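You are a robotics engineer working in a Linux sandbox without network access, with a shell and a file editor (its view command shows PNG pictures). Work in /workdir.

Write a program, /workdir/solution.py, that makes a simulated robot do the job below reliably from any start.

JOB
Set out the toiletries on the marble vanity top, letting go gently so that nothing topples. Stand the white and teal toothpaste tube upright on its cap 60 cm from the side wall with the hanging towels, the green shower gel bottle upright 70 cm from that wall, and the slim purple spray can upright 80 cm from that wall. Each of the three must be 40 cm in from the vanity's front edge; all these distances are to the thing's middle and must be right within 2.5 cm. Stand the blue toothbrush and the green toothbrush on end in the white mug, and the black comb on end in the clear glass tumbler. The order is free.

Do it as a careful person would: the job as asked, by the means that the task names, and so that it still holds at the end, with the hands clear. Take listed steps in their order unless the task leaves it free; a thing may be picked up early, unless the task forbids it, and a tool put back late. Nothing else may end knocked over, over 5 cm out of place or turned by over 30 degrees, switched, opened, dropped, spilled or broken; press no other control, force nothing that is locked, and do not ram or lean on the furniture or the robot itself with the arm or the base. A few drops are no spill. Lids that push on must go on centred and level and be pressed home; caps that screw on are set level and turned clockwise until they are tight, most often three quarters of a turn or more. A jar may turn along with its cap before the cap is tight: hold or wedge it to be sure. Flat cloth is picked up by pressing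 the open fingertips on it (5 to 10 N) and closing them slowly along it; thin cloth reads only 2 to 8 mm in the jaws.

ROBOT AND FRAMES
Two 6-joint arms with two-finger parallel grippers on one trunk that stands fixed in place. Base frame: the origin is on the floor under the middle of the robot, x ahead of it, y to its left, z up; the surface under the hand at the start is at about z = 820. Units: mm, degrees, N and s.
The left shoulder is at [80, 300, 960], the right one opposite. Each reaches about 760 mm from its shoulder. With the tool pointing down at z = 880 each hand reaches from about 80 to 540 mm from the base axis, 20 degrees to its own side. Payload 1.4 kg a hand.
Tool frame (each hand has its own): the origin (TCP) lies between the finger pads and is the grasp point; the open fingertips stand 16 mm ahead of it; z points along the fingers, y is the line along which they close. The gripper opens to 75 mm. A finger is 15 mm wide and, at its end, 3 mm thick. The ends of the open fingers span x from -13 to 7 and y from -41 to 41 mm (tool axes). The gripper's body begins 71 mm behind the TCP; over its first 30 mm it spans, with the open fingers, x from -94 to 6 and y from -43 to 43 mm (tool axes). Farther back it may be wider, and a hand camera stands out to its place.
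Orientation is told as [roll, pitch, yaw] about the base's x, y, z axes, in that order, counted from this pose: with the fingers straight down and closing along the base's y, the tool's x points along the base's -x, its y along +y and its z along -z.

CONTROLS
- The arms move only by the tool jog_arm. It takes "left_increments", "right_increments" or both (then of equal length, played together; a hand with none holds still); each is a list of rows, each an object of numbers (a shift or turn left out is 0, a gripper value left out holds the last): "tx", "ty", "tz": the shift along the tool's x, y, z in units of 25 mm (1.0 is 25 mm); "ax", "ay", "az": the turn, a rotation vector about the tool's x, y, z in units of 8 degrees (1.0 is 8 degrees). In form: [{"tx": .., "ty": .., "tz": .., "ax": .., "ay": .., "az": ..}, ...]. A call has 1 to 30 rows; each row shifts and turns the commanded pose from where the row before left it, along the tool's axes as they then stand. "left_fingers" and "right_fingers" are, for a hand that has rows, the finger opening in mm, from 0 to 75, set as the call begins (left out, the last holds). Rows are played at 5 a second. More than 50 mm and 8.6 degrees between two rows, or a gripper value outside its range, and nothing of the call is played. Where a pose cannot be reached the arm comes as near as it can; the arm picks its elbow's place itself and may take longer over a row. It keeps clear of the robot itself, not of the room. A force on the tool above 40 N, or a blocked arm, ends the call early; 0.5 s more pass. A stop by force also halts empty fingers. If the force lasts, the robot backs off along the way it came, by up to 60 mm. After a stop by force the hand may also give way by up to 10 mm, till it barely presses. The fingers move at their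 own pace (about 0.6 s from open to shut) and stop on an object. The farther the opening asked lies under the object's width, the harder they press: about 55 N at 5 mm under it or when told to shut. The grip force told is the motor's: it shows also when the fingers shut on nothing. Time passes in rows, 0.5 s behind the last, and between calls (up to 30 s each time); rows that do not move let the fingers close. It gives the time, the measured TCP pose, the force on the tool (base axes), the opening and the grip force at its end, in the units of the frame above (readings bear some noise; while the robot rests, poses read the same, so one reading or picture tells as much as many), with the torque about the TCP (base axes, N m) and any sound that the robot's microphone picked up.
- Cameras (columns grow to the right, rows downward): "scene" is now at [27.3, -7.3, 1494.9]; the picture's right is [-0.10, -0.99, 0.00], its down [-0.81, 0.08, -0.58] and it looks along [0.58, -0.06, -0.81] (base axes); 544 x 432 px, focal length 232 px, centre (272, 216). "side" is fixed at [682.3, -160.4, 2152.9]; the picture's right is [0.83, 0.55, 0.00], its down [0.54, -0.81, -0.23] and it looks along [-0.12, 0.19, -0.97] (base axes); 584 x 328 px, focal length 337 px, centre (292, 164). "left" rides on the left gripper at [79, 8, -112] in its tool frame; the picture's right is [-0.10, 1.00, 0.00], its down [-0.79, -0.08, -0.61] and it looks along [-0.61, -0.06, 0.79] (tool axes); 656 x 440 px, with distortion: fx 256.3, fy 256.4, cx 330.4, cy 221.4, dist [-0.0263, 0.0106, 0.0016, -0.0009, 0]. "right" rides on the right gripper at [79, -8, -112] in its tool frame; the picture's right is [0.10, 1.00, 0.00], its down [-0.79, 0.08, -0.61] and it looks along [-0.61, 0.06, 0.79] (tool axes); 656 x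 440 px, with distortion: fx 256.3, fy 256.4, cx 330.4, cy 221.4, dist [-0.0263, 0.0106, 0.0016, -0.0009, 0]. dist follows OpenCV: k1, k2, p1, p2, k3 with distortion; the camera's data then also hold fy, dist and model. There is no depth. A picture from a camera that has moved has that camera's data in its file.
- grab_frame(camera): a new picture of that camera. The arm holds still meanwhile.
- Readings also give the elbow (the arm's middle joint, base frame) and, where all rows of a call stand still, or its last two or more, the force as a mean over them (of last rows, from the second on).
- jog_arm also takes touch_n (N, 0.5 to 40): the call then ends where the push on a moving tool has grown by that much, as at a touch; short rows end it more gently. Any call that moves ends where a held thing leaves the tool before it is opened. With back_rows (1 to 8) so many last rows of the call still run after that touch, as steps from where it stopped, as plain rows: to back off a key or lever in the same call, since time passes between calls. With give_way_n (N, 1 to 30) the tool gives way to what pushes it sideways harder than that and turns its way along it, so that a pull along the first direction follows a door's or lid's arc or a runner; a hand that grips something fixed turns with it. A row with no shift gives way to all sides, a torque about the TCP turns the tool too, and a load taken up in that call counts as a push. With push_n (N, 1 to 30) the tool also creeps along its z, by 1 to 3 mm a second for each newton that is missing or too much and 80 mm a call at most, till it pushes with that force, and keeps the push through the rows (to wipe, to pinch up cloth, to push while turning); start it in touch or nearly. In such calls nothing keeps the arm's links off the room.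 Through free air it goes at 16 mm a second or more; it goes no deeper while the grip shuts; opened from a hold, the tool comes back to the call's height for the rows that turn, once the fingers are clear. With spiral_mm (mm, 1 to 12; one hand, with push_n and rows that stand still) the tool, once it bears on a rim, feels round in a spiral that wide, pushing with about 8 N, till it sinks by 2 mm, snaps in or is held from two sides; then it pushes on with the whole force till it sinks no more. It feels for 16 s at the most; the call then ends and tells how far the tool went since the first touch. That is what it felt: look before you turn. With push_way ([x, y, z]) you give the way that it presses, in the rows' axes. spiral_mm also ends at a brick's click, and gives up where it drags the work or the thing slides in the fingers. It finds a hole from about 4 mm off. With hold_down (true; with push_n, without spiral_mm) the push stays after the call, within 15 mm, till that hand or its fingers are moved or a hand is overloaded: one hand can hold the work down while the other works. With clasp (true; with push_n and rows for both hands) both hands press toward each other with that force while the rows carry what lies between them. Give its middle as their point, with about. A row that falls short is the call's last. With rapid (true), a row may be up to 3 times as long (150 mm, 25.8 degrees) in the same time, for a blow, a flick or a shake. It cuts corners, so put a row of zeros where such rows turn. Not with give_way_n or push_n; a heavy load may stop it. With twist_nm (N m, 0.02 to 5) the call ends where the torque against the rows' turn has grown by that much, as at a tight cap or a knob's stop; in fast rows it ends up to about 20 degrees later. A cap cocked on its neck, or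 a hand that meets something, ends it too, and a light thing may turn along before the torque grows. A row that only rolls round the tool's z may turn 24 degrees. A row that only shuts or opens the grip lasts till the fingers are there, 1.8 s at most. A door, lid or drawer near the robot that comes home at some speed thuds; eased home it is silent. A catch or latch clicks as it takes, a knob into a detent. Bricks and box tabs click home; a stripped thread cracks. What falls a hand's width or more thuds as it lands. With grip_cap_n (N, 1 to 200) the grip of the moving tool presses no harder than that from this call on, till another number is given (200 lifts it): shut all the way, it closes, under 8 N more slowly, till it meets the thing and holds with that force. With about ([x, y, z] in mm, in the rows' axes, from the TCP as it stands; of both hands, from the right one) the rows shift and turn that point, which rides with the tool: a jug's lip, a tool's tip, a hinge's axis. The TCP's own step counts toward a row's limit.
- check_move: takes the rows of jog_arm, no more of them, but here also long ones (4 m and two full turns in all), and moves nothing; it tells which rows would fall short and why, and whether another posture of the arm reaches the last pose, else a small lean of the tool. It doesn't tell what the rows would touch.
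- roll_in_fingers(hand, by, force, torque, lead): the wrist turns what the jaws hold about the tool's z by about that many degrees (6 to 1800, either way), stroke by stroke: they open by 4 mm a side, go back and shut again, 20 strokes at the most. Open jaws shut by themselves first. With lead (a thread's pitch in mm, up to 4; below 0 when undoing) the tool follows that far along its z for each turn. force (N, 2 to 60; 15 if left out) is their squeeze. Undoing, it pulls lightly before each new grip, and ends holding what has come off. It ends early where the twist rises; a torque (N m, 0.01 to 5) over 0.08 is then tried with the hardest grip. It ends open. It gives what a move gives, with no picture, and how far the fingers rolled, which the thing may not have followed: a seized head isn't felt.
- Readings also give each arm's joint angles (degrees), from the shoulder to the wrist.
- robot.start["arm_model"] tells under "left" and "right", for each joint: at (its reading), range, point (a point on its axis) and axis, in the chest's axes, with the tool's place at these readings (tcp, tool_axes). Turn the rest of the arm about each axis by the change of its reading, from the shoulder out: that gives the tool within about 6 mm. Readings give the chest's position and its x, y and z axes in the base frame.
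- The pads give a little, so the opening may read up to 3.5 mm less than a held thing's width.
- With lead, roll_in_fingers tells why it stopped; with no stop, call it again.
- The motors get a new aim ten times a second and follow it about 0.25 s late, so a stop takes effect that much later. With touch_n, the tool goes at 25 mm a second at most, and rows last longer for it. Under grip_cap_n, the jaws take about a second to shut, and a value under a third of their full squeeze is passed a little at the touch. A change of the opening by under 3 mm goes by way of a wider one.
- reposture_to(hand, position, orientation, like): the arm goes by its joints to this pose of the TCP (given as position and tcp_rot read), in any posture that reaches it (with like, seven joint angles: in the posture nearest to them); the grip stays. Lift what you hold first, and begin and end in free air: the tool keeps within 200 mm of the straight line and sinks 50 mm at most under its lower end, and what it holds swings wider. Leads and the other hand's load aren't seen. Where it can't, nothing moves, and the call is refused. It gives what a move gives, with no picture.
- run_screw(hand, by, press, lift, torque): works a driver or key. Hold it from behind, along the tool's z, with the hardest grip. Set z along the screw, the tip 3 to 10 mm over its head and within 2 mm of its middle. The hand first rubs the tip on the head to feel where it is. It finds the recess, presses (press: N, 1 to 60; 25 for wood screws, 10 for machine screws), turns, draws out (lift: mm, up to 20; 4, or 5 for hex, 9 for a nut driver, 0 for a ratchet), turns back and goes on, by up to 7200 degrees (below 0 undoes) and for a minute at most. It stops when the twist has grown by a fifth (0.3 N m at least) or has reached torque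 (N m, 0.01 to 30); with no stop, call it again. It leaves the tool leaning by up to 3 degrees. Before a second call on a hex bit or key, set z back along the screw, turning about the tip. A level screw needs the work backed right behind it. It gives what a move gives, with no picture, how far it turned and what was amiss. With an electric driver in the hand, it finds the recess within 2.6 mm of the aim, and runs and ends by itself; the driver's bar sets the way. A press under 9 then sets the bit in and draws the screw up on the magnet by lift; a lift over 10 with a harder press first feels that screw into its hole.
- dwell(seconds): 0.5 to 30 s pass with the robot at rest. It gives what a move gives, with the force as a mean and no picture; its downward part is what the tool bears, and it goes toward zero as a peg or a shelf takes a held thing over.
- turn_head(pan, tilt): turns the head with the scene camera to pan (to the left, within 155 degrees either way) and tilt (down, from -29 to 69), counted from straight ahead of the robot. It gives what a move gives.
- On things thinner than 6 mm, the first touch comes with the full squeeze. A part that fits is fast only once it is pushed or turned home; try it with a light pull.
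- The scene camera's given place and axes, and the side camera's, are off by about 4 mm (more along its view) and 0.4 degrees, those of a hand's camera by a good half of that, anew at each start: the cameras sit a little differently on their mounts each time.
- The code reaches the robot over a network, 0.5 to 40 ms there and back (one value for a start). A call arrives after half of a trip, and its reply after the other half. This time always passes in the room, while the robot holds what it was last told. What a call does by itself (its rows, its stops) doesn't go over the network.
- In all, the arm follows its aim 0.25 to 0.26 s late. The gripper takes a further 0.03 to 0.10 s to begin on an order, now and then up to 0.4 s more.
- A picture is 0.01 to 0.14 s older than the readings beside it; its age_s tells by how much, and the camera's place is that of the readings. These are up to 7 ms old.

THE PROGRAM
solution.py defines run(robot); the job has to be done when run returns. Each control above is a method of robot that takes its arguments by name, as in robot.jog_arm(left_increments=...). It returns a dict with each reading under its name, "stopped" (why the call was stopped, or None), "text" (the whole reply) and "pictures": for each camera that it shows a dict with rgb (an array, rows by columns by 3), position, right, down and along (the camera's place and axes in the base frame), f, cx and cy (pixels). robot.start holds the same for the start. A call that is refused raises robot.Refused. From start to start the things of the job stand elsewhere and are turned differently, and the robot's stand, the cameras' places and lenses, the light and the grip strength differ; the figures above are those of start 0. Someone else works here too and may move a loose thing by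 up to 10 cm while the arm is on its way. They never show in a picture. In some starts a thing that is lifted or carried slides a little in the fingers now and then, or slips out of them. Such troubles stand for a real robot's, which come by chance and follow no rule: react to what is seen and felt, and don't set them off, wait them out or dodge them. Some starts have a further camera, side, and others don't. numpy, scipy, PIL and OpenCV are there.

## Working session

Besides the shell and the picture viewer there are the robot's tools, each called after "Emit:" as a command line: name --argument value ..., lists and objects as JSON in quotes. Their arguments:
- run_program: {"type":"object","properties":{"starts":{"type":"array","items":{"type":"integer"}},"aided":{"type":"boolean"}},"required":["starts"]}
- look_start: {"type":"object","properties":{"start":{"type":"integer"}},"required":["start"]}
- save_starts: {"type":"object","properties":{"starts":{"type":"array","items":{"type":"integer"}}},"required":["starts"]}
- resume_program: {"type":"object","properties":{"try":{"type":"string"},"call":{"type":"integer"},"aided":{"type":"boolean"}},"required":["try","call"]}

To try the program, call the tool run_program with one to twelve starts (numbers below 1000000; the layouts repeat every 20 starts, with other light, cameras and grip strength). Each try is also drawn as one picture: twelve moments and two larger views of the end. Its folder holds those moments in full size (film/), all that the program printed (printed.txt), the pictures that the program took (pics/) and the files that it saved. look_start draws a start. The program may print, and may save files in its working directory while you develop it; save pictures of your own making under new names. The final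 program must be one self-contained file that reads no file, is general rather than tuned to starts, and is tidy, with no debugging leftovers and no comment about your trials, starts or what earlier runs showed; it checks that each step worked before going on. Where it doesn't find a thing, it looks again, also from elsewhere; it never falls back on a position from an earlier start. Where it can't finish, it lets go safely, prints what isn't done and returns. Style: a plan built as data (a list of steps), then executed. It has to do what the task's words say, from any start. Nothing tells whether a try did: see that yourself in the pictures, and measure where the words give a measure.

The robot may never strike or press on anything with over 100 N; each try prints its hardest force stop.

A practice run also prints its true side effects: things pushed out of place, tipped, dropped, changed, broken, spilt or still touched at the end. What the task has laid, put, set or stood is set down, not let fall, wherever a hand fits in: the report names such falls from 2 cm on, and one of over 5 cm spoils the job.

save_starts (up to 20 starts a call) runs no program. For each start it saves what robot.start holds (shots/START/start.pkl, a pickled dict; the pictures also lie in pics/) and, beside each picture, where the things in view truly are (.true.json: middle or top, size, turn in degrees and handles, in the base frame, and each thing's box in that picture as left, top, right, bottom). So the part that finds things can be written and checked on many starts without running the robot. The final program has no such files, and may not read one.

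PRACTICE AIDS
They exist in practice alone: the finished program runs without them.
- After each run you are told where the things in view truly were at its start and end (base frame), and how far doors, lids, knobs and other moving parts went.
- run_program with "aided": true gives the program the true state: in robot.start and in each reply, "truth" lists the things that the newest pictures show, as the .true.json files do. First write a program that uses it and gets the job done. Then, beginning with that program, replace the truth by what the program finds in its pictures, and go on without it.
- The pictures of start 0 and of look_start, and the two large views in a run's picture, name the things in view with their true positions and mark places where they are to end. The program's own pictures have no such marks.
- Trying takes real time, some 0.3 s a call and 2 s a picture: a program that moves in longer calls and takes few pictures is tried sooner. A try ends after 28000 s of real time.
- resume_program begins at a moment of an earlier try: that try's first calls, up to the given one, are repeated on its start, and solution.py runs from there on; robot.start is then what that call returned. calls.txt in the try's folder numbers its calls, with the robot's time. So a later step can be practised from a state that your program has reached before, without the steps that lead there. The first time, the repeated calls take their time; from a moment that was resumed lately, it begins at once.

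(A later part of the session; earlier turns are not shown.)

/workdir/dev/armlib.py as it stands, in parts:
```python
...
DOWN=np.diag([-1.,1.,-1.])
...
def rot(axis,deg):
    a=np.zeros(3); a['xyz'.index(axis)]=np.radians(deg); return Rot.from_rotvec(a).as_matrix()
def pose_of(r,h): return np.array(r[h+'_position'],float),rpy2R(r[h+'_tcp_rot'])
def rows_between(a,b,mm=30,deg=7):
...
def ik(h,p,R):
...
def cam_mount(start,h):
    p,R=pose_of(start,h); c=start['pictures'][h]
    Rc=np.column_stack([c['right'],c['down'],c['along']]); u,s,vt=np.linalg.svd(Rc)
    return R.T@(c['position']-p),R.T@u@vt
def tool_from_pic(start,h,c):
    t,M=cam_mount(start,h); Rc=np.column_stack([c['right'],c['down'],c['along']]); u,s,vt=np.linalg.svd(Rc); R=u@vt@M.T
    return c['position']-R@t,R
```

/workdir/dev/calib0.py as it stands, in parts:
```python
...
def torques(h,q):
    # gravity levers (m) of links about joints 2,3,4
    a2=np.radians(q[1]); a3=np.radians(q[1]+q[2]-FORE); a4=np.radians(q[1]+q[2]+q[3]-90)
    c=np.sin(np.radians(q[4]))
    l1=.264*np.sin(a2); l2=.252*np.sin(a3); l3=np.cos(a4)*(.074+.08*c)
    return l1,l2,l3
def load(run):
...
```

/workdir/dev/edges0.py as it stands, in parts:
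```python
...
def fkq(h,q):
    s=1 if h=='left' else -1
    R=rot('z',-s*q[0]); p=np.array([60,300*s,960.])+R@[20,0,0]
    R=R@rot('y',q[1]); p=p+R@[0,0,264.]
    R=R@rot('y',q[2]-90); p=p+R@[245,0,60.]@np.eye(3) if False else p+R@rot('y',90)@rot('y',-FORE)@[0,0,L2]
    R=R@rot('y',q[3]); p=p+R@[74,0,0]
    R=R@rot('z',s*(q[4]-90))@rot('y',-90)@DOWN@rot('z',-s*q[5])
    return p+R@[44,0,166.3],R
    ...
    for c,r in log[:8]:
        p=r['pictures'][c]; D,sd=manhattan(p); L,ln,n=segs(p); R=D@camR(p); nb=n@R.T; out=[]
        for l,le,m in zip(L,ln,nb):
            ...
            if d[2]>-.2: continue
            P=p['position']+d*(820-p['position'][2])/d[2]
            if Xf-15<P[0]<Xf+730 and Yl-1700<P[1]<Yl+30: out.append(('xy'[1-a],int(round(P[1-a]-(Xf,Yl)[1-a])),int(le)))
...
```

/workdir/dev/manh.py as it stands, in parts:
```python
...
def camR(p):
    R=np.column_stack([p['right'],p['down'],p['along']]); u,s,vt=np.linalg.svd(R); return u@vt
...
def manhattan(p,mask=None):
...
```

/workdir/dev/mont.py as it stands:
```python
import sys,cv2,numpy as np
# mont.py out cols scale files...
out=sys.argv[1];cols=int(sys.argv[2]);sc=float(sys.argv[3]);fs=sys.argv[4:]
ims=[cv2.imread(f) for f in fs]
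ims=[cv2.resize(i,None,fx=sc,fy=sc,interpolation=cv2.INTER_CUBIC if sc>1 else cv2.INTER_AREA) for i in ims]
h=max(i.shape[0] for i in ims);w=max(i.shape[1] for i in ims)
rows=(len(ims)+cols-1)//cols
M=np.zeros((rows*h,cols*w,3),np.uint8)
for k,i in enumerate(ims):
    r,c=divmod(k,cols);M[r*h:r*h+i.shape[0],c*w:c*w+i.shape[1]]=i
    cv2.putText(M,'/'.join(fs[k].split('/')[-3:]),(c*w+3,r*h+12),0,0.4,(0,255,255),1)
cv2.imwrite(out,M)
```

View /tmp/m.png

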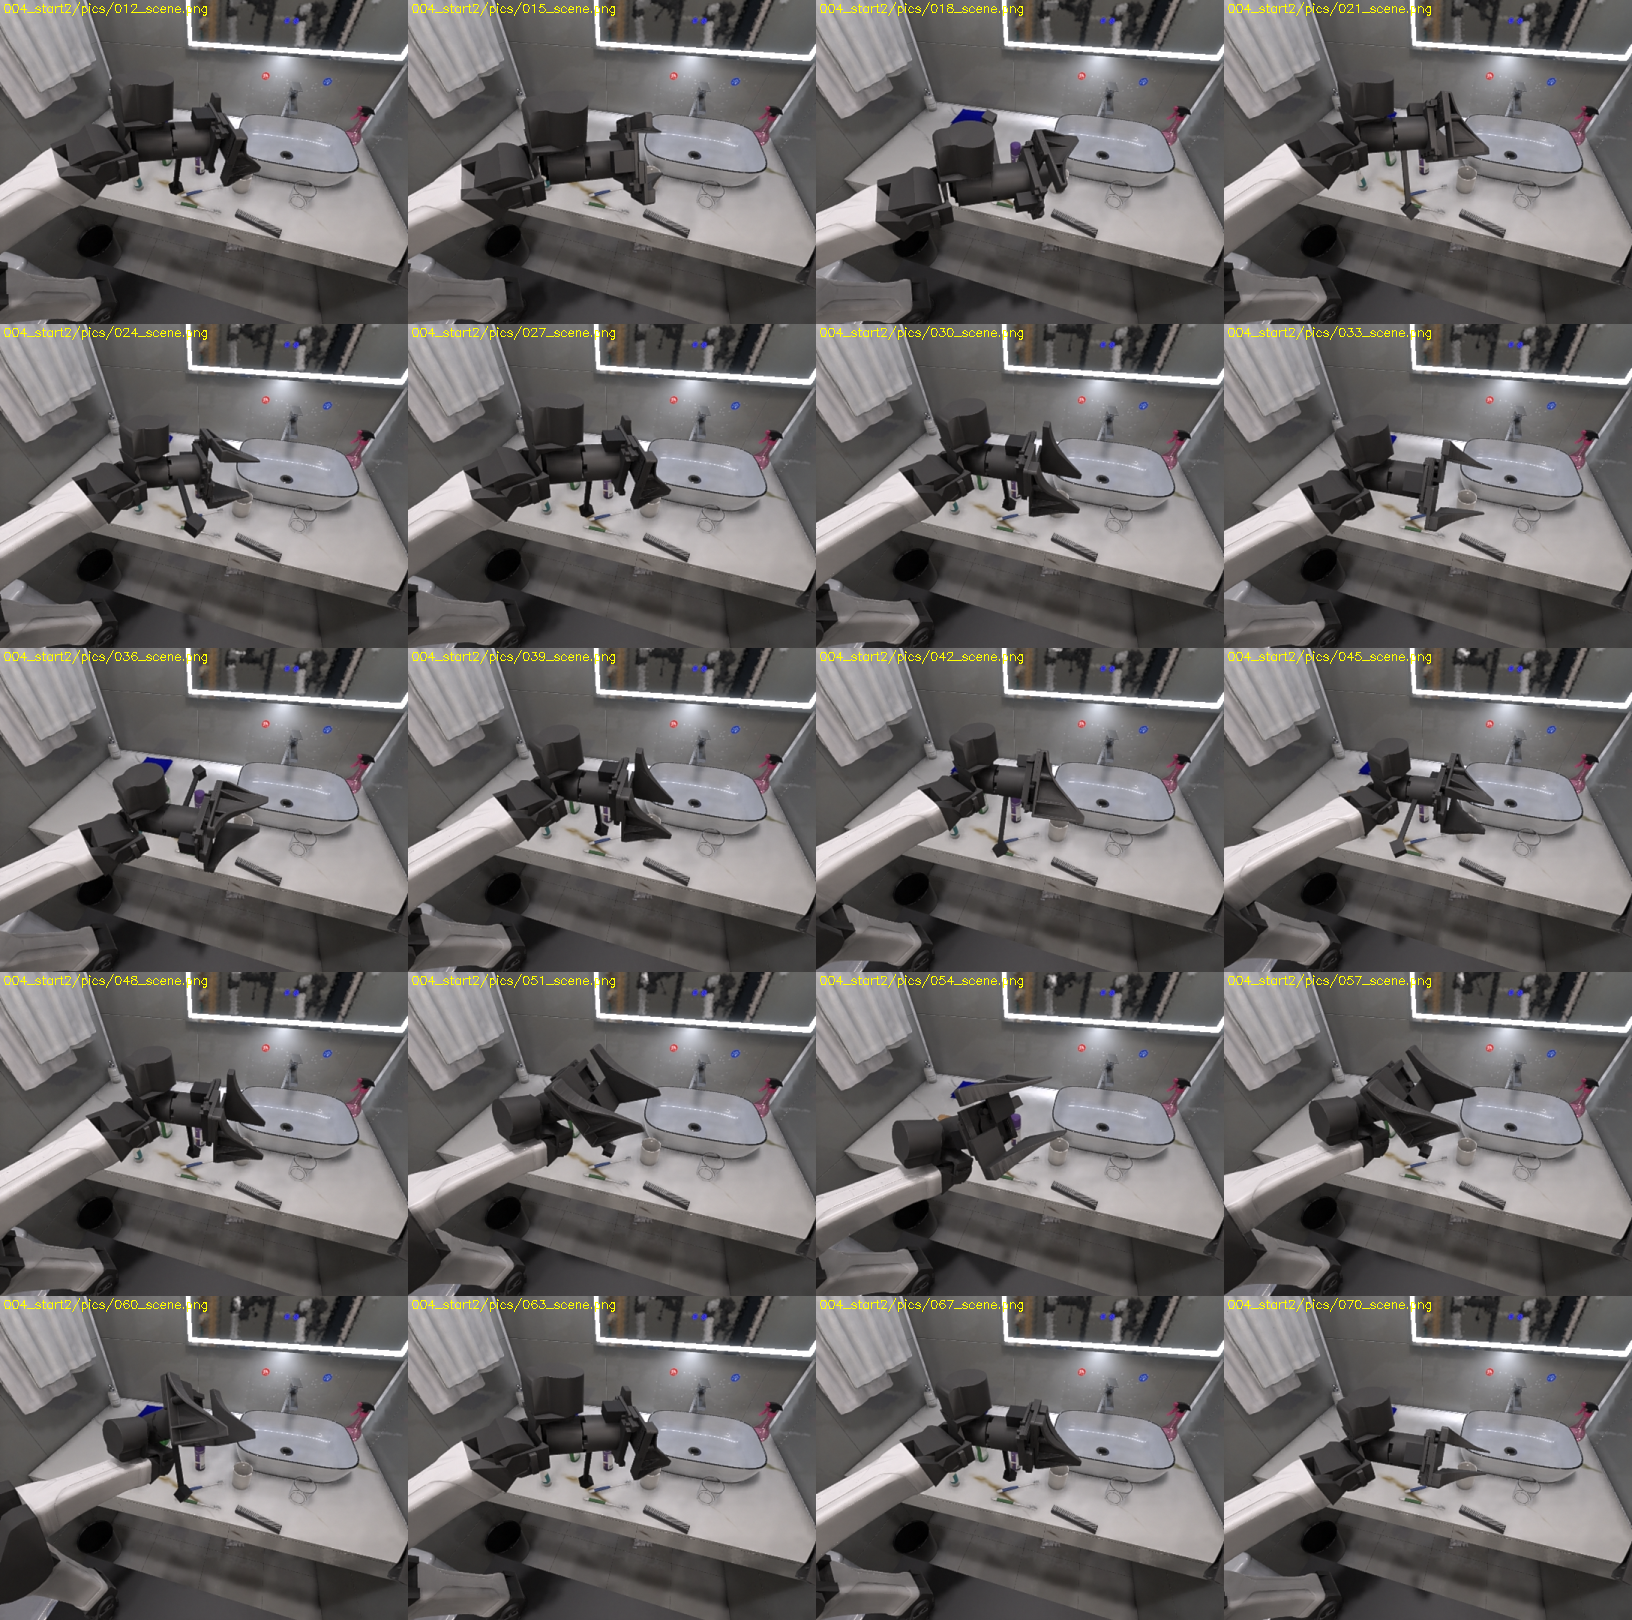

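View /tmp/m2.png

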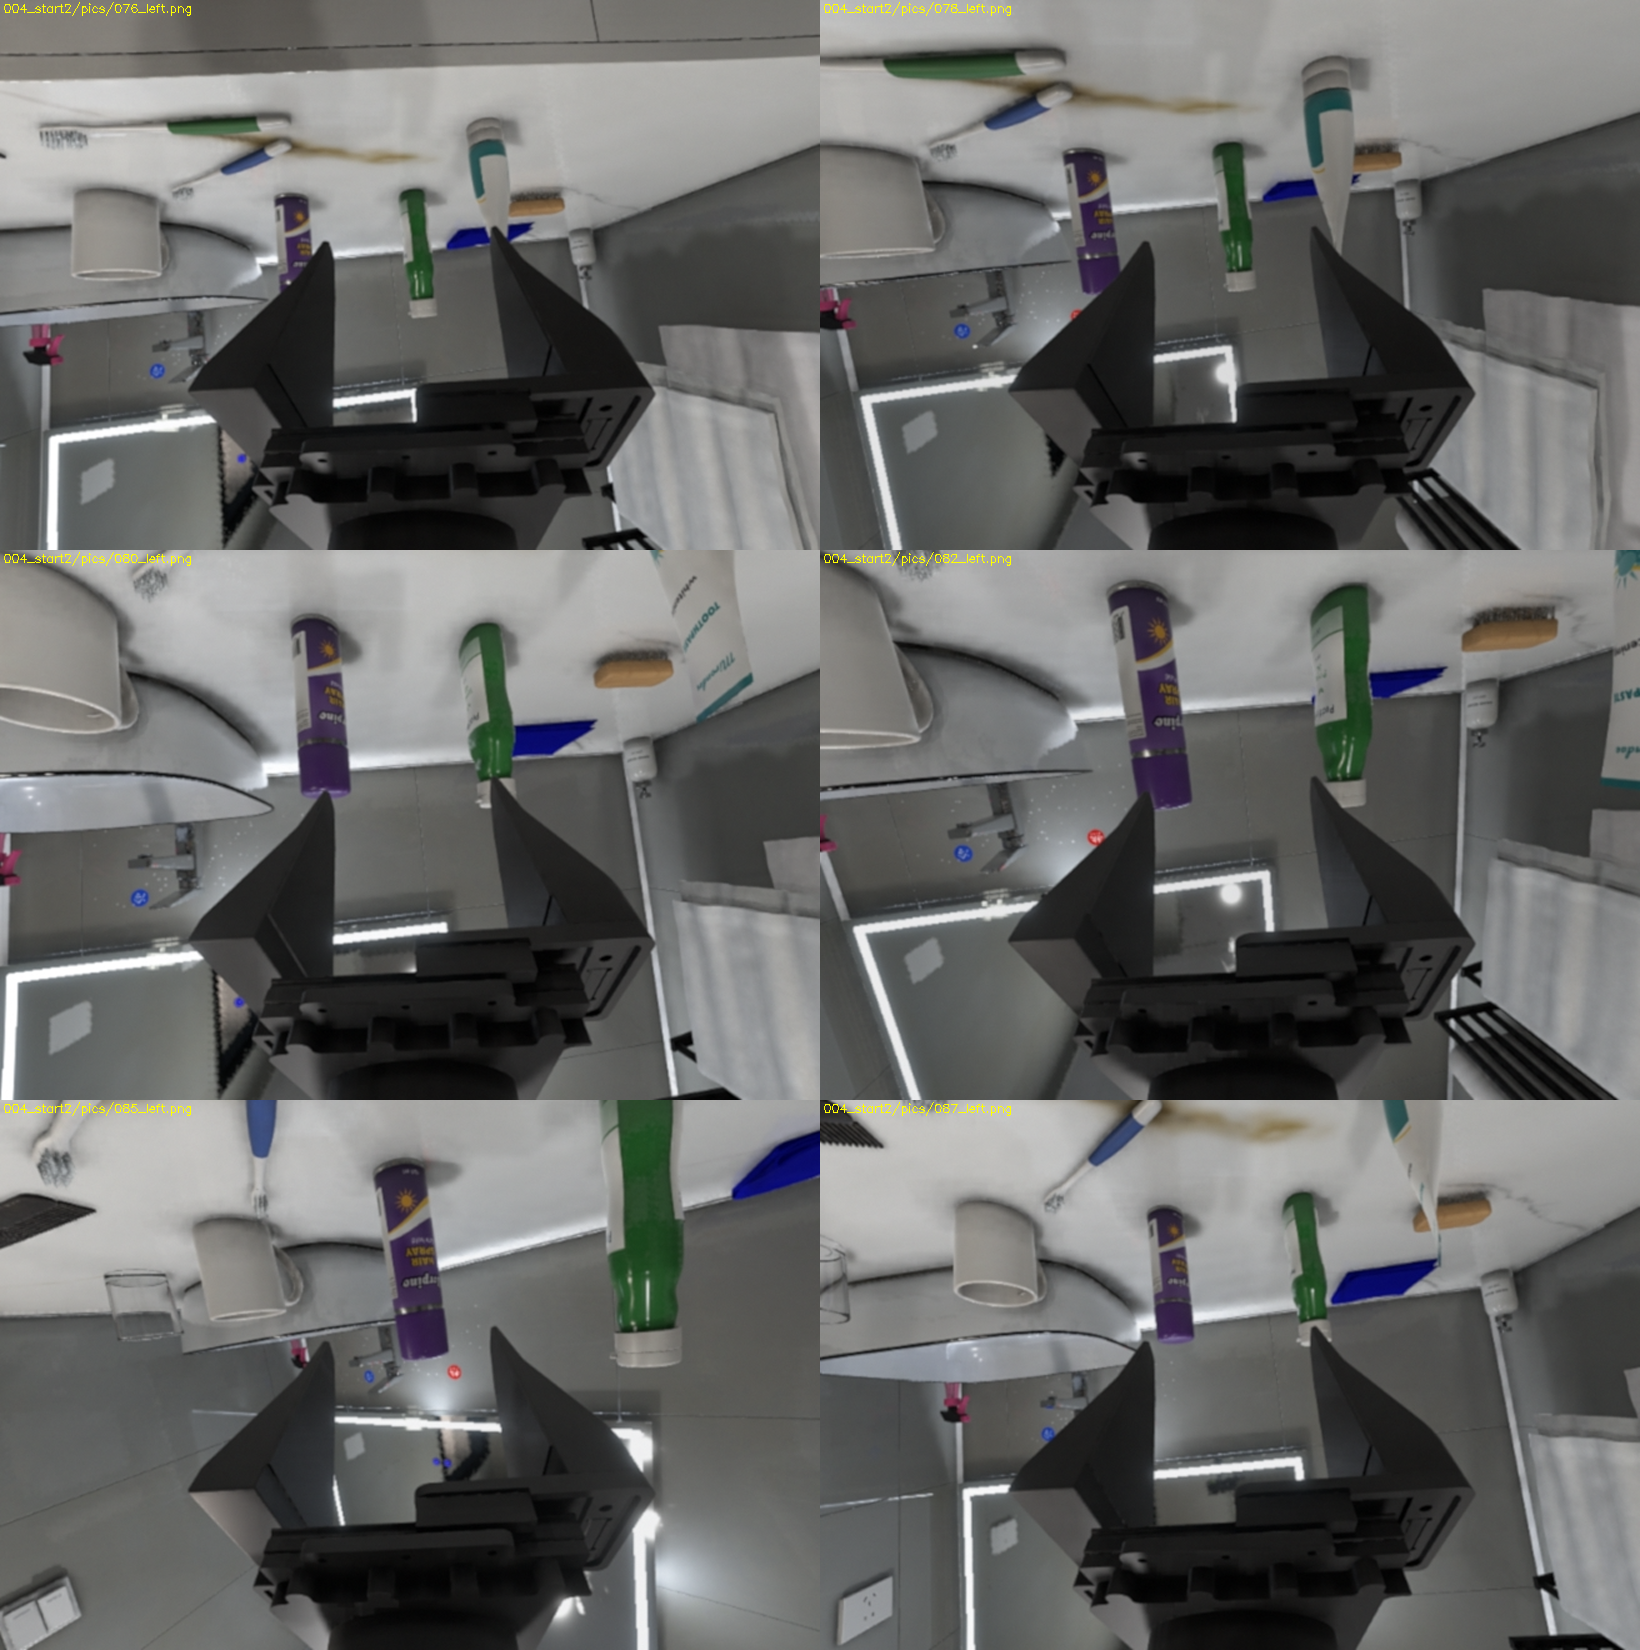

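```bash
cd /workdir/dev; cat > hull.py <<'E'
from edges0 import *
st,log=pickle.load(open('../runs/004_start2/log.pkl','rb'))
bg=log[0][1]['pictures']['scene']; Dh,_=manhattan(bg); print(Rot.from_matrix(Dh).as_rotvec(degrees=True))
pairs=[(log[i][1]['pictures']['scene'],log[i+1][1]['pictures']['left']) for i in range(1,37,2)]
mx=np.percentile([b['rgb'].mean(2) for a,b in pairs],85,axis=0); M=cv2.dilate((mx<70).astype(np.uint8),np.ones((13,13)))>0
Q=[];Ds=[]
for a,b in pairs:
    D,sd=manhattan(b,M); T=tool_from_pic(st,'left',b); Q.append(ik('left',*T)); Ds.append(D@T[1])
def res(x): return np.concatenate([Rot.from_matrix(fkq('left',q+[x[0],0,0,x[1],x[2],x[3]])[1]@R.T).as_rotvec(degrees=True) for q,R in zip(Q,Ds)])
s=least_squares(res,np.zeros(4),loss='cauchy',f_scale=.4);x=s.x;print(x,np.abs(s.fun).reshape(-1,3).max(1))
gx,gy,gz=np.arange(-130,121,2.),np.arange(-100,101,2.),np.arange(-200,31,2.)
G=np.stack(np.meshgrid(gx,gy,gz,indexing='ij'),-1).reshape(-1,3).astype(np.float32)
def carve(dp):
  miss=np.zeros(len(G))
  for (a,b),q in zip(pairs,Q):
    p,R=fkq('left',q+[x[0],0,0,x[1],x[2],x[3]])
    g=a['rgb'].astype(float).mean(2);g0=bg['rgb'].astype(float).mean(2)
    k=np.median(g[:60]/(g0[:60]+1)); same=cv2.GaussianBlur(np.abs(g-k*g0),(0,0),.8)<7
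    free=((same&(g0>70))|(g>125))
    X=((G@R.T+p+dp)-a['position'])@(Dh@camR(a)); u=(X[:,0]/X[:,2]*a['f']+a['cx']).astype(int).clip(0,543); v=(X[:,1]/X[:,2]*a['f']+a['cy']).astype(int).clip(0,431)
    miss+=free[v,u]
  return (miss<=2).reshape(len(gx),len(gy),len(gz))
V=carve(np.zeros(3))
def draw(A,xs,ys):
    im=cv2.resize((255-np.minimum(A*12+80*(A>0),255)).astype(np.uint8),None,fx=6,fy=6,interpolation=0); im=cv2.cvtColor(im,cv2.COLOR_GRAY2BGR)
    for i,v in enumerate(xs):
        if v%20==0: cv2.line(im,(i*6+3,0),(i*6+3,2000),(0,160,255) if v else (0,0,255),1); cv2.putText(im,str(int(v)),(i*6+4,10),0,.35,(255,0,0))
    for i,v in enumerate(ys):
        if v%20==0: cv2.line(im,(0,i*6+3),(2000,i*6+3),(0,160,255) if v else (0,0,255),1); cv2.putText(im,str(int(v)),(0,i*6),0,.35,(255,0,0))
    return im
cv2.imwrite('/tmp/m.png',np.hstack([draw(V.sum(1).T,gx,gz),draw(V.sum(0).T,gy,gz)]))
E
python3 hull.py
```

```text
[ 0.25 -0.3  -0.24]
[ 0.13 -2.22  0.79 -1.78] [0.17 0.25 0.47 0.14 0.44 0.19 0.07 0.14 0.52 0.07 0.14 0.39 0.22 0.32 0.36 0.24 0.21 0.26]
```

View /tmp/m.png

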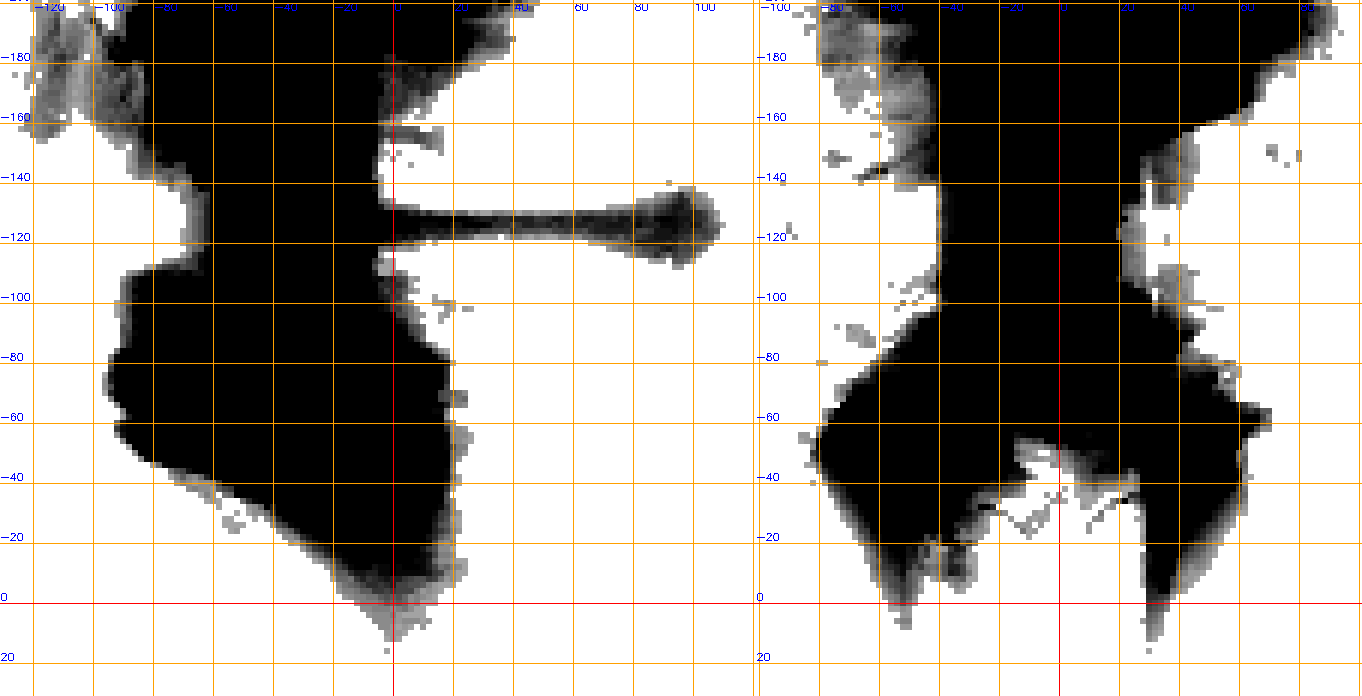

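```bash
cd /workdir/dev; cat > calib1.py <<'E'
from calib0 import *
def tau(q):
    l1,l2,l3=torques('left',q); t4=l3; t3=t4+1.5*l2; t2=t3+2.6*l1
    return np.array([t2,t3,t4])*9.81
for run in sys.argv[1:]:
    st,data=load(run)
    for h in ('left','right'):
        t,Mo=cam_mount(st,h); D=data[h]
        def pose(x,d):
            T=tau(d['q']); return fkq(h,d['q']+[x[0],x[4]*T[0],x[5]*T[1],x[1]+x[5]*0*T[2],x[2],x[3]])
        def Rc(x,d): return pose(x,d)[1]@Rot.from_rotvec(x[6:9],degrees=True).as_matrix()@Mo
        for d in D:
            L,ln,n=d['seg']; m=n@(d['D']@camR(d['p'])).T; ax=np.abs(m).argmin(1); k=(np.abs(m).min(1)<.03)&(ln>40); d['s']=(n[k],ax[k],ln[k],L[k])
        def res(x):
            return np.concatenate([(d['s'][0]@Rc(x,d).T)[np.arange(len(d['s'][1])),d['s'][1]]/np.hypot(.001,.25/d['s'][2]) for d in D]+[x[6:9]/.15])
        s=least_squares(res,np.zeros(9),loss='soft_l1'); s=least_squares(res,s.x,loss='cauchy')
        print(run,h,s.x.round(3),np.percentile(np.abs(s.fun),[25,50,75]))
        if run==sys.argv[1]:
          for d in D:
            n,ax,ln,L=d['s']; r=np.degrees((n@Rc(s.x,d).T)[np.arange(len(ax)),ax]); o=np.argsort(-ln)[:7]
            print('   ',' '.join('%s%d:%+.2f'%('xyz'[ax[i]],ln[i],r[i]) for i in o))
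E
python3 calib1.py ../runs/003_start{0,4,12}
```

```text
../runs/003_start0 left [ 0.82 -1.61  3.08  0.07  0.1   0.1   0.17 -0.01  0.  ] [0.41 1.04 2.35]
    y389:+0.17 y176:-0.13 y157:+0.14 y152:+0.05 y124:+0.10 y118:+0.30 y117:+0.19
    z130:-0.03 z130:+0.13 z125:-0.09 y124:+0.24 z111:-0.00 z111:+0.05 y102:-0.21
    z242:-0.05 z215:+0.07 z131:-0.04 y130:-1.41 z119:-0.02 z117:-0.02 y106:-0.00
    z286:+0.09 z246:-0.14 z165:+0.07 z161:-0.04 y153:+0.12 y125:-0.89 y124:+0.10
    z278:-0.11 z265:+0.08 z204:-0.06 z195:-0.01 y153:+0.03 y149:-0.26 z111:+0.14
    z215:-0.01 y196:-0.08 z156:+0.04 y155:+0.06 z149:+0.09 y148:-0.01 z146:-0.20
    z223:-0.02 z220:-0.03 z196:+0.04 x180:-0.16 x176:-0.09 z173:-0.07 x173:+0.05
    y323:+0.02 z260:-0.07 z226:+0.00 x204:+0.02 x197:-0.62 z186:+0.03 x177:-0.02
    y126:+0.34 x97:+0.09 y90:+0.74 x87:-0.24 y86:-0.12 y78:-1.05 x67:+1.85
    y176:+0.64 x176:-0.26 x151:+0.72 z146:+0.38 z144:-0.42 y137:-0.25 y111:+0.78
    z223:+0.32 z163:-0.29 z160:-0.37 z154:+0.43 y153:-0.09 z149:-0.65 z149:+0.27
    y164:+0.04 y124:+0.81 y121:-1.32 y108:-0.31 x99:-0.16 x99:-0.03 x88:-0.16
    y313:-0.09 y131:-0.10 z131:-0.17 z120:+0.09 x112:+0.30 y106:-0.12 z104:+0.35
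    y251:+0.13 y195:-0.11 z170:-0.14 y159:+0.11 y141:+0.24 z110:-0.16 x104:-0.30
    z264:+0.10 y140:-0.70 z136:-0.05 y133:+0.84 x111:+0.15 y103:+1.43 x97:-0.47
    y210:-0.24 z182:+0.01 z182:-0.11 x160:+0.02 y147:-0.21 y113:-0.06 y105:+1.15
    y236:-0.37 y113:-0.75 y110:-0.23 z108:+0.10 y107:+0.43 z104:-0.00 z102:-0.12
    y358:-0.10 y245:+0.03 y176:+0.08 y164:-0.09 y147:+0.04 y146:-0.05 y130:-0.05
    y658:+0.14 y214:+0.14 y202:+0.14 y199:-0.03 y195:+0.03 y126:+0.12 y101:-0.06
    y447:-0.05 y349:+0.11 y259:+0.04 y246:+0.08 y210:+0.09 y191:+0.01 y183:-0.10
../runs/003_start0 right [ 0.32 -1.25  1.52  3.34  0.07  0.12 -0.21 -0.14 -0.  ] [0.5  1.23 2.74]
    y504:+0.02 y260:-0.02 x183:+0.00 x181:+0.43 y126:-0.18 y123:+0.36 y121:-0.22
    x137:+0.27 y133:+0.03 x133:+0.18 y132:+0.11 y124:-0.20 y107:+0.29 y92:-0.25
    y151:+0.57 y150:-0.01 x146:+0.27 y144:-0.14 x141:+0.11 y135:+0.47 y126:+0.06
    y187:+0.14 y180:-0.79 x157:+0.35 x140:+0.12 y128:-0.03 y120:-1.21 z108:-0.13
    z182:-0.10 y155:+0.02 y145:+0.13 y142:+0.51 x141:+0.25 y130:-0.73 z126:-0.04
    y181:+0.11 y156:+0.12 y150:-0.09 z141:-0.13 y128:+0.07 x125:+0.27 z121:-0.09
    x185:+0.23 y180:-0.08 x163:+0.13 y156:+0.08 y153:+0.16 z129:-0.01 z126:-0.03
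    z203:-0.10 x202:+0.37 y201:-0.07 x170:+0.02 z166:-0.10 z157:+0.10 z133:-0.10
    z230:-0.25 z198:-0.38 z180:-0.31 x167:-0.54 z166:+0.37 z164:+0.34 z160:-0.41
    x174:+0.28 x137:+0.53 y133:+0.90 y126:+1.02 y118:-0.02 y118:-1.34 x118:+0.90
    y155:+0.57 x148:+0.00 y146:+0.17 y122:-0.93 y110:-0.57 y107:+0.04 z102:-0.23
    z281:+0.10 z173:-0.05 x154:+0.37 x144:+0.02 z138:-0.03 x129:+0.14 x125:+0.24
    y165:-0.92 y150:-0.88 y130:+0.09 y128:-0.79 y104:-0.02 z100:+0.17 y97:+0.96
    z281:+0.13 z272:+0.14 z221:+0.03 y205:-0.23 y173:+0.50 y160:-0.09 z157:+0.10
    x141:+0.10 y137:-0.17 x136:+0.36 y135:+0.20 y128:-0.07 y121:+0.61 y90:-0.05
    y171:-0.04 x170:+0.17 z145:+0.06 y135:+1.18 y133:-0.30 y122:+0.06 x116:+0.31
    y244:+0.01 y208:-0.09 y186:-0.29 y144:-0.05 y142:+0.72 y120:-0.18 y118:+0.10
    y262:+0.11 y257:+0.23 x170:-0.02 x168:+0.45 y139:+0.17 y128:+0.12 y123:+0.21
    y491:+0.01 z228:+0.26 y210:-0.06 y196:-0.03 y191:+0.00 y185:+0.09 x117:+0.04
    y367:-0.06 y250:-0.03 y130:-0.05 y127:-0.05 y120:-0.25 z112:+0.01 y108:-0.80
../runs/003_start4 left [ 0.28 -0.39  0.79 -1.16  0.06  0.08  0.21 -0.37 -0.  ] [0.51 1.35 2.86]
../runs/003_start4 right [-0.6   1.13 -0.85  5.33  0.05  0.46 -0.01 -0.06  0.  ] [0.55 1.38 2.9 ]
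../runs/003_start12 left [ 0.4   2.33  1.31  4.16  0.12  0.16 -0.27 -0.03 -0.  ] [0.52 1.35 2.82]
../runs/003_start12 right [ 0.82  0.69  2.97  2.77  0.09  0.02 -0.26 -0.21 -0.  ] [0.48 1.26 2.7 ]
```

```bash
cd /workdir; cat dev/armlib.py > solution.py; cat >> solution.py <<'E'
def run(robot):
    out=open('log.txt','w')
    cmd={h:pose_of(robot.start,h) for h in ('left','right')}
    def show(tag,h,r):
        print(tag,r['t'],'cmd',cmd[h][0].round(1),r[h+'_position'],r[h+'_tcp_rot'],'F',r[h+'_wrist_force'],'gap',r[h+'_finger_gap'],r[h+'_gripper_force'],r['stopped'],[(k,r[k]) for k in r if 'reach' in k or 'sound' in k or 'heard' in k],file=out)
    def go(h,p,yaw,phi,roll=0,f=None,mm=30,tag='',**kw):
        R=rot('z',yaw)@rot('y',phi-90)@DOWN@rot('z',roll)
        tgt=(np.array(p,float),R)
        rows=rows_between(cmd[h],tgt,mm)
        for i in range(0,len(rows),30):
            r=robot.jog_arm(**{h+'_increments':rows[i:i+30]},**({} if f is None else {h+'_fingers':f}),**kw)
        cmd[h]=tgt; show(tag,h,r)
        if r['stopped']: cmd[h]=pose_of(r,h)
        return r
    def truth(n):
        r=robot.grab_frame(camera='scene'); print([{k:t[k] for k in ('centre','yaw','tilt')} for t in r['truth'] if t['name']==n],file=out)
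    h='left'
    go(h,[480,330,850],0,90,f=30)
    for z in (842,838,834,830,826,822): go(h,[480,330,z],0,90,mm=4,tag='press')
    go(h,[480,330,860],0,90)
    for tn,mm in ((3,2),(6,2),(6,4),(10,3)):
        go(h,[480,330,815],0,90,mm=mm,touch_n=tn,tag='touch%d/%d'%(tn,mm))
        r=robot.jog_arm(left_increments=[{}]*2); show('rest',h,r)
        go(h,[480,330,860],0,90)
    h='right'
    d=np.array([np.cos(np.radians(66)),np.sin(np.radians(66))]); c=np.array([445,-203])-d*25
    go(h,[400,-300,900],0,90)
    go(h,[*c,900],66-180+0,90,f=62) if False else None
    c=np.array([445,-203])+d*25
    go(h,[*c,900],66,90,f=62); robot.grab_frame(camera=h)
    go(h,[*c,850],66,90)
    r=go(h,[*c,820],66,90,mm=2,touch_n=8,tag='touch')
    r=robot.jog_arm(right_increments=[{}]*6,right_fingers=0,grip_cap_n=25); show('shut',h,r); robot.grab_frame(camera=h)
    go(h,[*c,900],66,90,mm=8); truth('comb'); robot.grab_frame(camera=h)
    go(h,[500,-230,1000],20,10,mm=15); truth('comb'); robot.grab_frame(camera=h)
    go(h,[*c,900],66,90,mm=15); truth('comb')
    go(h,[*c,820],66,90,mm=3,touch_n=8,tag='touch')
    r=robot.jog_arm(right_increments=[{}]*3,right_fingers=60); show('open',h,r); print(r['text'],file=out)
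    go(h,[*c,900],66,90)
E
```

```text
(no output)
```

Emit:
run_program --starts '[0]' --aided true

```text
start 0: the program ran to its end; ended at 47 s after 38 calls; force stops 0; side effects: none; picture: runs/005_start0/film.png
truly, at the start (base frame, mm): shower gel bottle middle [736.0, 210.0, 908.0], turned 0.0 degrees; vanity top top [880.0, 480.0, 820.0], turned -90.0 degrees; hair spray can middle [620.0, 66.0, 897.0], turned 64.0 degrees; toothpaste tube middle [597.0, 241.0, 902.0], turned 164.0 degrees; toothbrush middle [520.0, 23.0, 828.0], turned -90.0 degrees; mug middle [616.0, -53.0, 867.0], turned 30.0 degrees; toothbrush middle [450.0, 23.0, 828.0], turned -90.0 degrees; comb middle [445.0, -203.0, 822.0], turned 66.0 degrees; tumbler middle [577.0, -358.0, 866.0], turned -27.0 degrees; right vanity drawer middle [516.0, -278.0, 732.0], slid to 0.0 (shut 0.0, open 300.0); middle vanity drawer middle [517.0, 260.0, 733.0], slid to 0.0 (shut 0.0, open 300.0); lid middle [620.0, 66.0, 964.0], turned 64.0 degrees; nail brush middle [700.0, 453.0, 837.0], turned -90.0 degrees; shower gel bottle flip lid middle [736.0, 210.0, 1000.0], turned to -0.0 degrees (shut 0.0, open 150.0); door lever middle [125.0, -619.0, 972.0], turned to -0.0 degrees (shut 0.0, open 35.0)
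truly, at the end (base frame, mm): shower gel bottle middle [736.0, 210.0, 908.0], turned 0.0 degrees; vanity top top [880.0, 480.0, 820.0], turned -90.0 degrees; hair spray can middle [620.0, 66.0, 897.0], turned 64.0 degrees; toothpaste tube middle [597.0, 241.0, 902.0], turned 164.0 degrees; toothbrush middle [520.0, 23.0, 828.0], turned -90.0 degrees; mug middle [616.0, -53.0, 867.0], turned 30.0 degrees; toothbrush middle [450.0, 23.0, 828.0], turned -90.0 degrees; comb middle [442.0, -201.0, 822.0], turned 63.0 degrees; tumbler middle [577.0, -358.0, 866.0], turned -27.0 degrees; middle vanity drawer middle [517.0, 260.0, 733.0], slid to 0.0 (shut 0.0, open 300.0); right vanity drawer middle [516.0, -278.0, 732.0], slid to 0.0 (shut 0.0, open 300.0); nail brush middle [700.0, 453.0, 837.0], turned -90.0 degrees; lid middle [620.0, 66.0, 964.0], turned 64.0 degrees; shower gel bottle flip lid middle [736.0, 210.0, 1000.0], turned to -0.0 degrees (shut 0.0, open 150.0); left vanity drawer middle [518.0, 710.0, 733.0], slid to 0.0 (shut 0.0, open 220.0)
truly, parts that move: right vanity drawer slides from 0 (shut) to 300 (open) mm: 0 at the start, 0 to 0 on the way, 0 at the end; middle vanity drawer slides from 0 (shut) to 300 (open) mm: 0 at the start, 0 to 0 on the way, 0 at the end; shower gel bottle flip lid turns from 0 (shut) to 150 (open) degrees: -0 at the start, -0 to -0 on the way, -0 at the end; door lever turns from 0 (shut) to 35 (open) degrees: -0 at the start, -0 to -0 on the way, -0 at the end; left vanity drawer slides from 0 (shut) to 220 (open) mm: 0 at the start, 0 to 0 on the way, 0 at the end
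```

```bash
cd /workdir; head -44 runs/005_start0/log.txt | cut -c1-260;  python3 dev/mont.py /tmp/m.png 2 1 $(ls runs/005_start0/pics/*_right.png | tail -4)
```

```text
 1.4 cmd [480. 330. 850.] [481.0, 328.6, 852.2] [-0.2, -0.2, 0.2] F [-11.5, -1.1, -0.4] gap 30.3 0.0 None []
press 2.3 cmd [480. 330. 842.] [484.4, 329.2, 848.1] [-0.1, -0.6, -0.1] F [0.5, -0.2, 1.0] gap 30.3 0.0 None []
press 3.0 cmd [480. 330. 838.] [484.2, 329.4, 844.1] [-0.1, -0.6, -0.1] F [0.4, -0.7, 1.4] gap 30.3 0.0 None []
press 3.7 cmd [480. 330. 834.] [483.8, 329.3, 840.5] [-0.1, -0.7, -0.1] F [0.9, -1.0, 2.0] gap 30.3 0.2 None []
press 4.5 cmd [480. 330. 830.] [483.0, 329.3, 836.6] [-0.1, -0.7, -0.1] F [2.8, -0.9, 3.6] gap 30.3 0.1 None []
press 5.2 cmd [480. 330. 826.] [483.1, 329.3, 836.4] [-0.1, -0.7, -0.1] F [3.1, -0.8, 4.3] gap 30.3 0.0 None []
press 5.9 cmd [480. 330. 822.] [483.1, 329.3, 836.2] [-0.1, -0.7, -0.1] F [4.4, 0.5, 6.4] gap 30.3 0.0 None []
 6.8 cmd [480. 330. 860.] [477.4, 330.1, 853.2] [-0.3, 1.3, -0.1] F [-5.3, 0.2, -1.2] gap 30.3 0.0 None []
touch3/2 7.7 cmd [480. 330. 815.] [479.8, 329.5, 852.3] [-0.3, 0.7, -0.2] F [4.8, 0.5, 0.4] gap 30.3 0.1 stopped in row 2 (left hand): the force on the tool changed by as much as was asked; the commanded pose now lies on the row's line, as far along as the too
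rest 8.6 cmd [479.8 329.5 852.3] [479.8, 329.3, 850.4] [0.0, 0.6, -0.3] F [2.2, 1.8, -0.8] gap 30.3 0.1 None []
 9.3 cmd [480. 330. 860.] [478.9, 329.6, 854.6] [0.1, 0.5, 0.1] F [2.0, 1.1, -1.7] gap 30.3 0.2 None []
touch6/2 10.5 cmd [480. 330. 815.] [479.9, 330.0, 851.8] [0.0, 0.0, 0.1] F [2.5, 0.4, -0.3] gap 30.3 0.0 stopped in row 3 (left hand): the force on the tool changed by as much as was asked; the commanded pose now lies on the row's line, as far along as the too
rest 11.4 cmd [479.9 330.  851.8] [480.8, 329.4, 851.7] [0.3, -0.2, 0.0] F [4.7, 0.4, 0.3] gap 30.3 0.1 None []
 12.1 cmd [480. 330. 860.] [477.3, 329.3, 854.5] [0.2, 0.7, 0.0] F [1.0, 1.3, -2.7] gap 30.3 0.0 None []
touch6/4 13.4 cmd [480. 330. 815.] [480.1, 329.9, 851.2] [0.2, 0.0, 0.1] F [0.2, 0.0, -0.6] gap 30.3 0.0 stopped in row 4 (left hand): the force on the tool changed by as much as was asked; the commanded pose now lies on the row's line, as far along as the too
rest 14.3 cmd [480.1 329.9 851.2] [480.6, 330.1, 851.2] [0.2, -0.2, 0.1] F [2.9, -0.1, 0.6] gap 30.3 0.0 None []
 15.0 cmd [480. 330. 860.] [477.6, 329.9, 854.4] [0.2, 0.7, 0.1] F [-3.8, -0.4, -2.5] gap 30.3 0.1 None []
touch10/3 18.3 cmd [480. 330. 815.] [482.5, 331.0, 837.3] [0.3, -1.2, 0.2] F [-0.3, 0.4, -0.1] gap 30.3 0.1 stopped in row 14 (left hand): the force on the tool changed by as much as was asked; the commanded pose now lies on the row's line, as far along as the
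rest 19.2 cmd [482.5 331.  837.3] [482.5, 331.0, 837.3] [0.3, -1.2, 0.2] F [-0.5, -0.4, -0.1] gap 30.3 0.0 None []
 19.9 cmd [480. 330. 860.] [477.9, 329.8, 853.2] [-0.1, 0.6, 0.1] F [-1.3, -0.9, -2.1] gap 30.3 0.2 None []
 20.6 cmd [ 400. -300.  900.] [396.9, -300.7, 895.4] [0.2, 0.7, 0.0] F [-1.1, -1.0, -1.6] gap 74.9 0.2 None []
 23.2 cmd [ 455.2 -180.2  900. ] [454.9, -183.5, 904.2] [-0.1, -0.3, 65.6] F [-7.5, -3.8, -2.2] gap 61.9 0.0 None []
 24.1 cmd [ 455.2 -180.2  850. ] [456.3, -181.7, 856.2] [-0.4, -0.7, 65.7] F [0.5, -0.8, 2.0] gap 61.9 0.0 None []
touch 27.8 cmd [ 455.2 -180.2  820. ] [455.3, -181.0, 837.4] [0.1, -0.3, 65.8] F [-1.5, -0.8, 0.5] gap 61.9 0.1 stopped in row 15 (right hand): the force on the tool changed by as much as was asked; the commanded pose now lies on the row's line, as far along a
shut 30.7 cmd [ 455.3 -181.   837.4] [455.3, -180.5, 837.4] [-0.1, -0.2, 65.9] F [0.8, 0.4, 0.3] gap 38.9 22.0 None []
 32.9 cmd [ 455.2 -180.2  900. ] [452.8, -179.8, 889.1] [1.0, 1.1, 66.2] F [-0.1, 0.1, -1.3] gap 38.9 21.5 None []
[{'centre': [440.0, -202.0, 874.0], 'yaw': 63.0, 'tilt': 1}]
 36.0 cmd [ 500. -230. 1000.] [499.7, -226.1, 997.3] [-2.5, -79.2, 23.4] F [1.0, 1.5, 0.6] gap 38.9 21.0 None []
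[{'centre': [507.0, -219.0, 973.0], 'yaw': 6.0, 'tilt': 80}]
 39.2 cmd [ 455.2 -180.2  900. ] [452.3, -180.9, 901.0] [-0.1, -0.4, 65.7] F [-6.9, -3.9, -2.3] gap 38.9 20.8 None []
[{'centre': [440.0, -203.0, 886.0], 'yaw': 63.0, 'tilt': 0}]
touch 45.0 cmd [ 455.2 -180.2  820. ] [453.8, -179.2, 837.0] [0.0, -0.3, 65.8] F [-4.3, -1.5, -0.2] gap 38.9 20.9 stopped in row 26 (right hand): the force on the tool changed by as much as was asked; the commanded pose now lies on the row's line, as far along
open 46.3 cmd [ 453.8 -179.2  837. ] [453.9, -179.3, 837.2] [-0.1, -0.2, 66.0] F [-4.1, -0.9, -0.3] gap 59.9 0.1 None []
t: 46.3
left_position: [478.6, 329.9, 853.1]
left_tcp_rot: [0.0, 0.4, 0.1]
left_wrist_force: [-0.1, 0.1, 0.0]
left_mean force: [0.09, -0.25, -0.1]
left_ft_torque: [0.02, 0.04, 0.0]
left_finger_gap: 30.3
left_gripper_force: 0.1
left_joint angles: [-3.7, 48.2, 0.0, 65.4, 66.9, 90.0, -3.6]
left_elbow: [274.6, 312.6, 1134.9]
right_position: [453.9, -179.3, 837.2]
```

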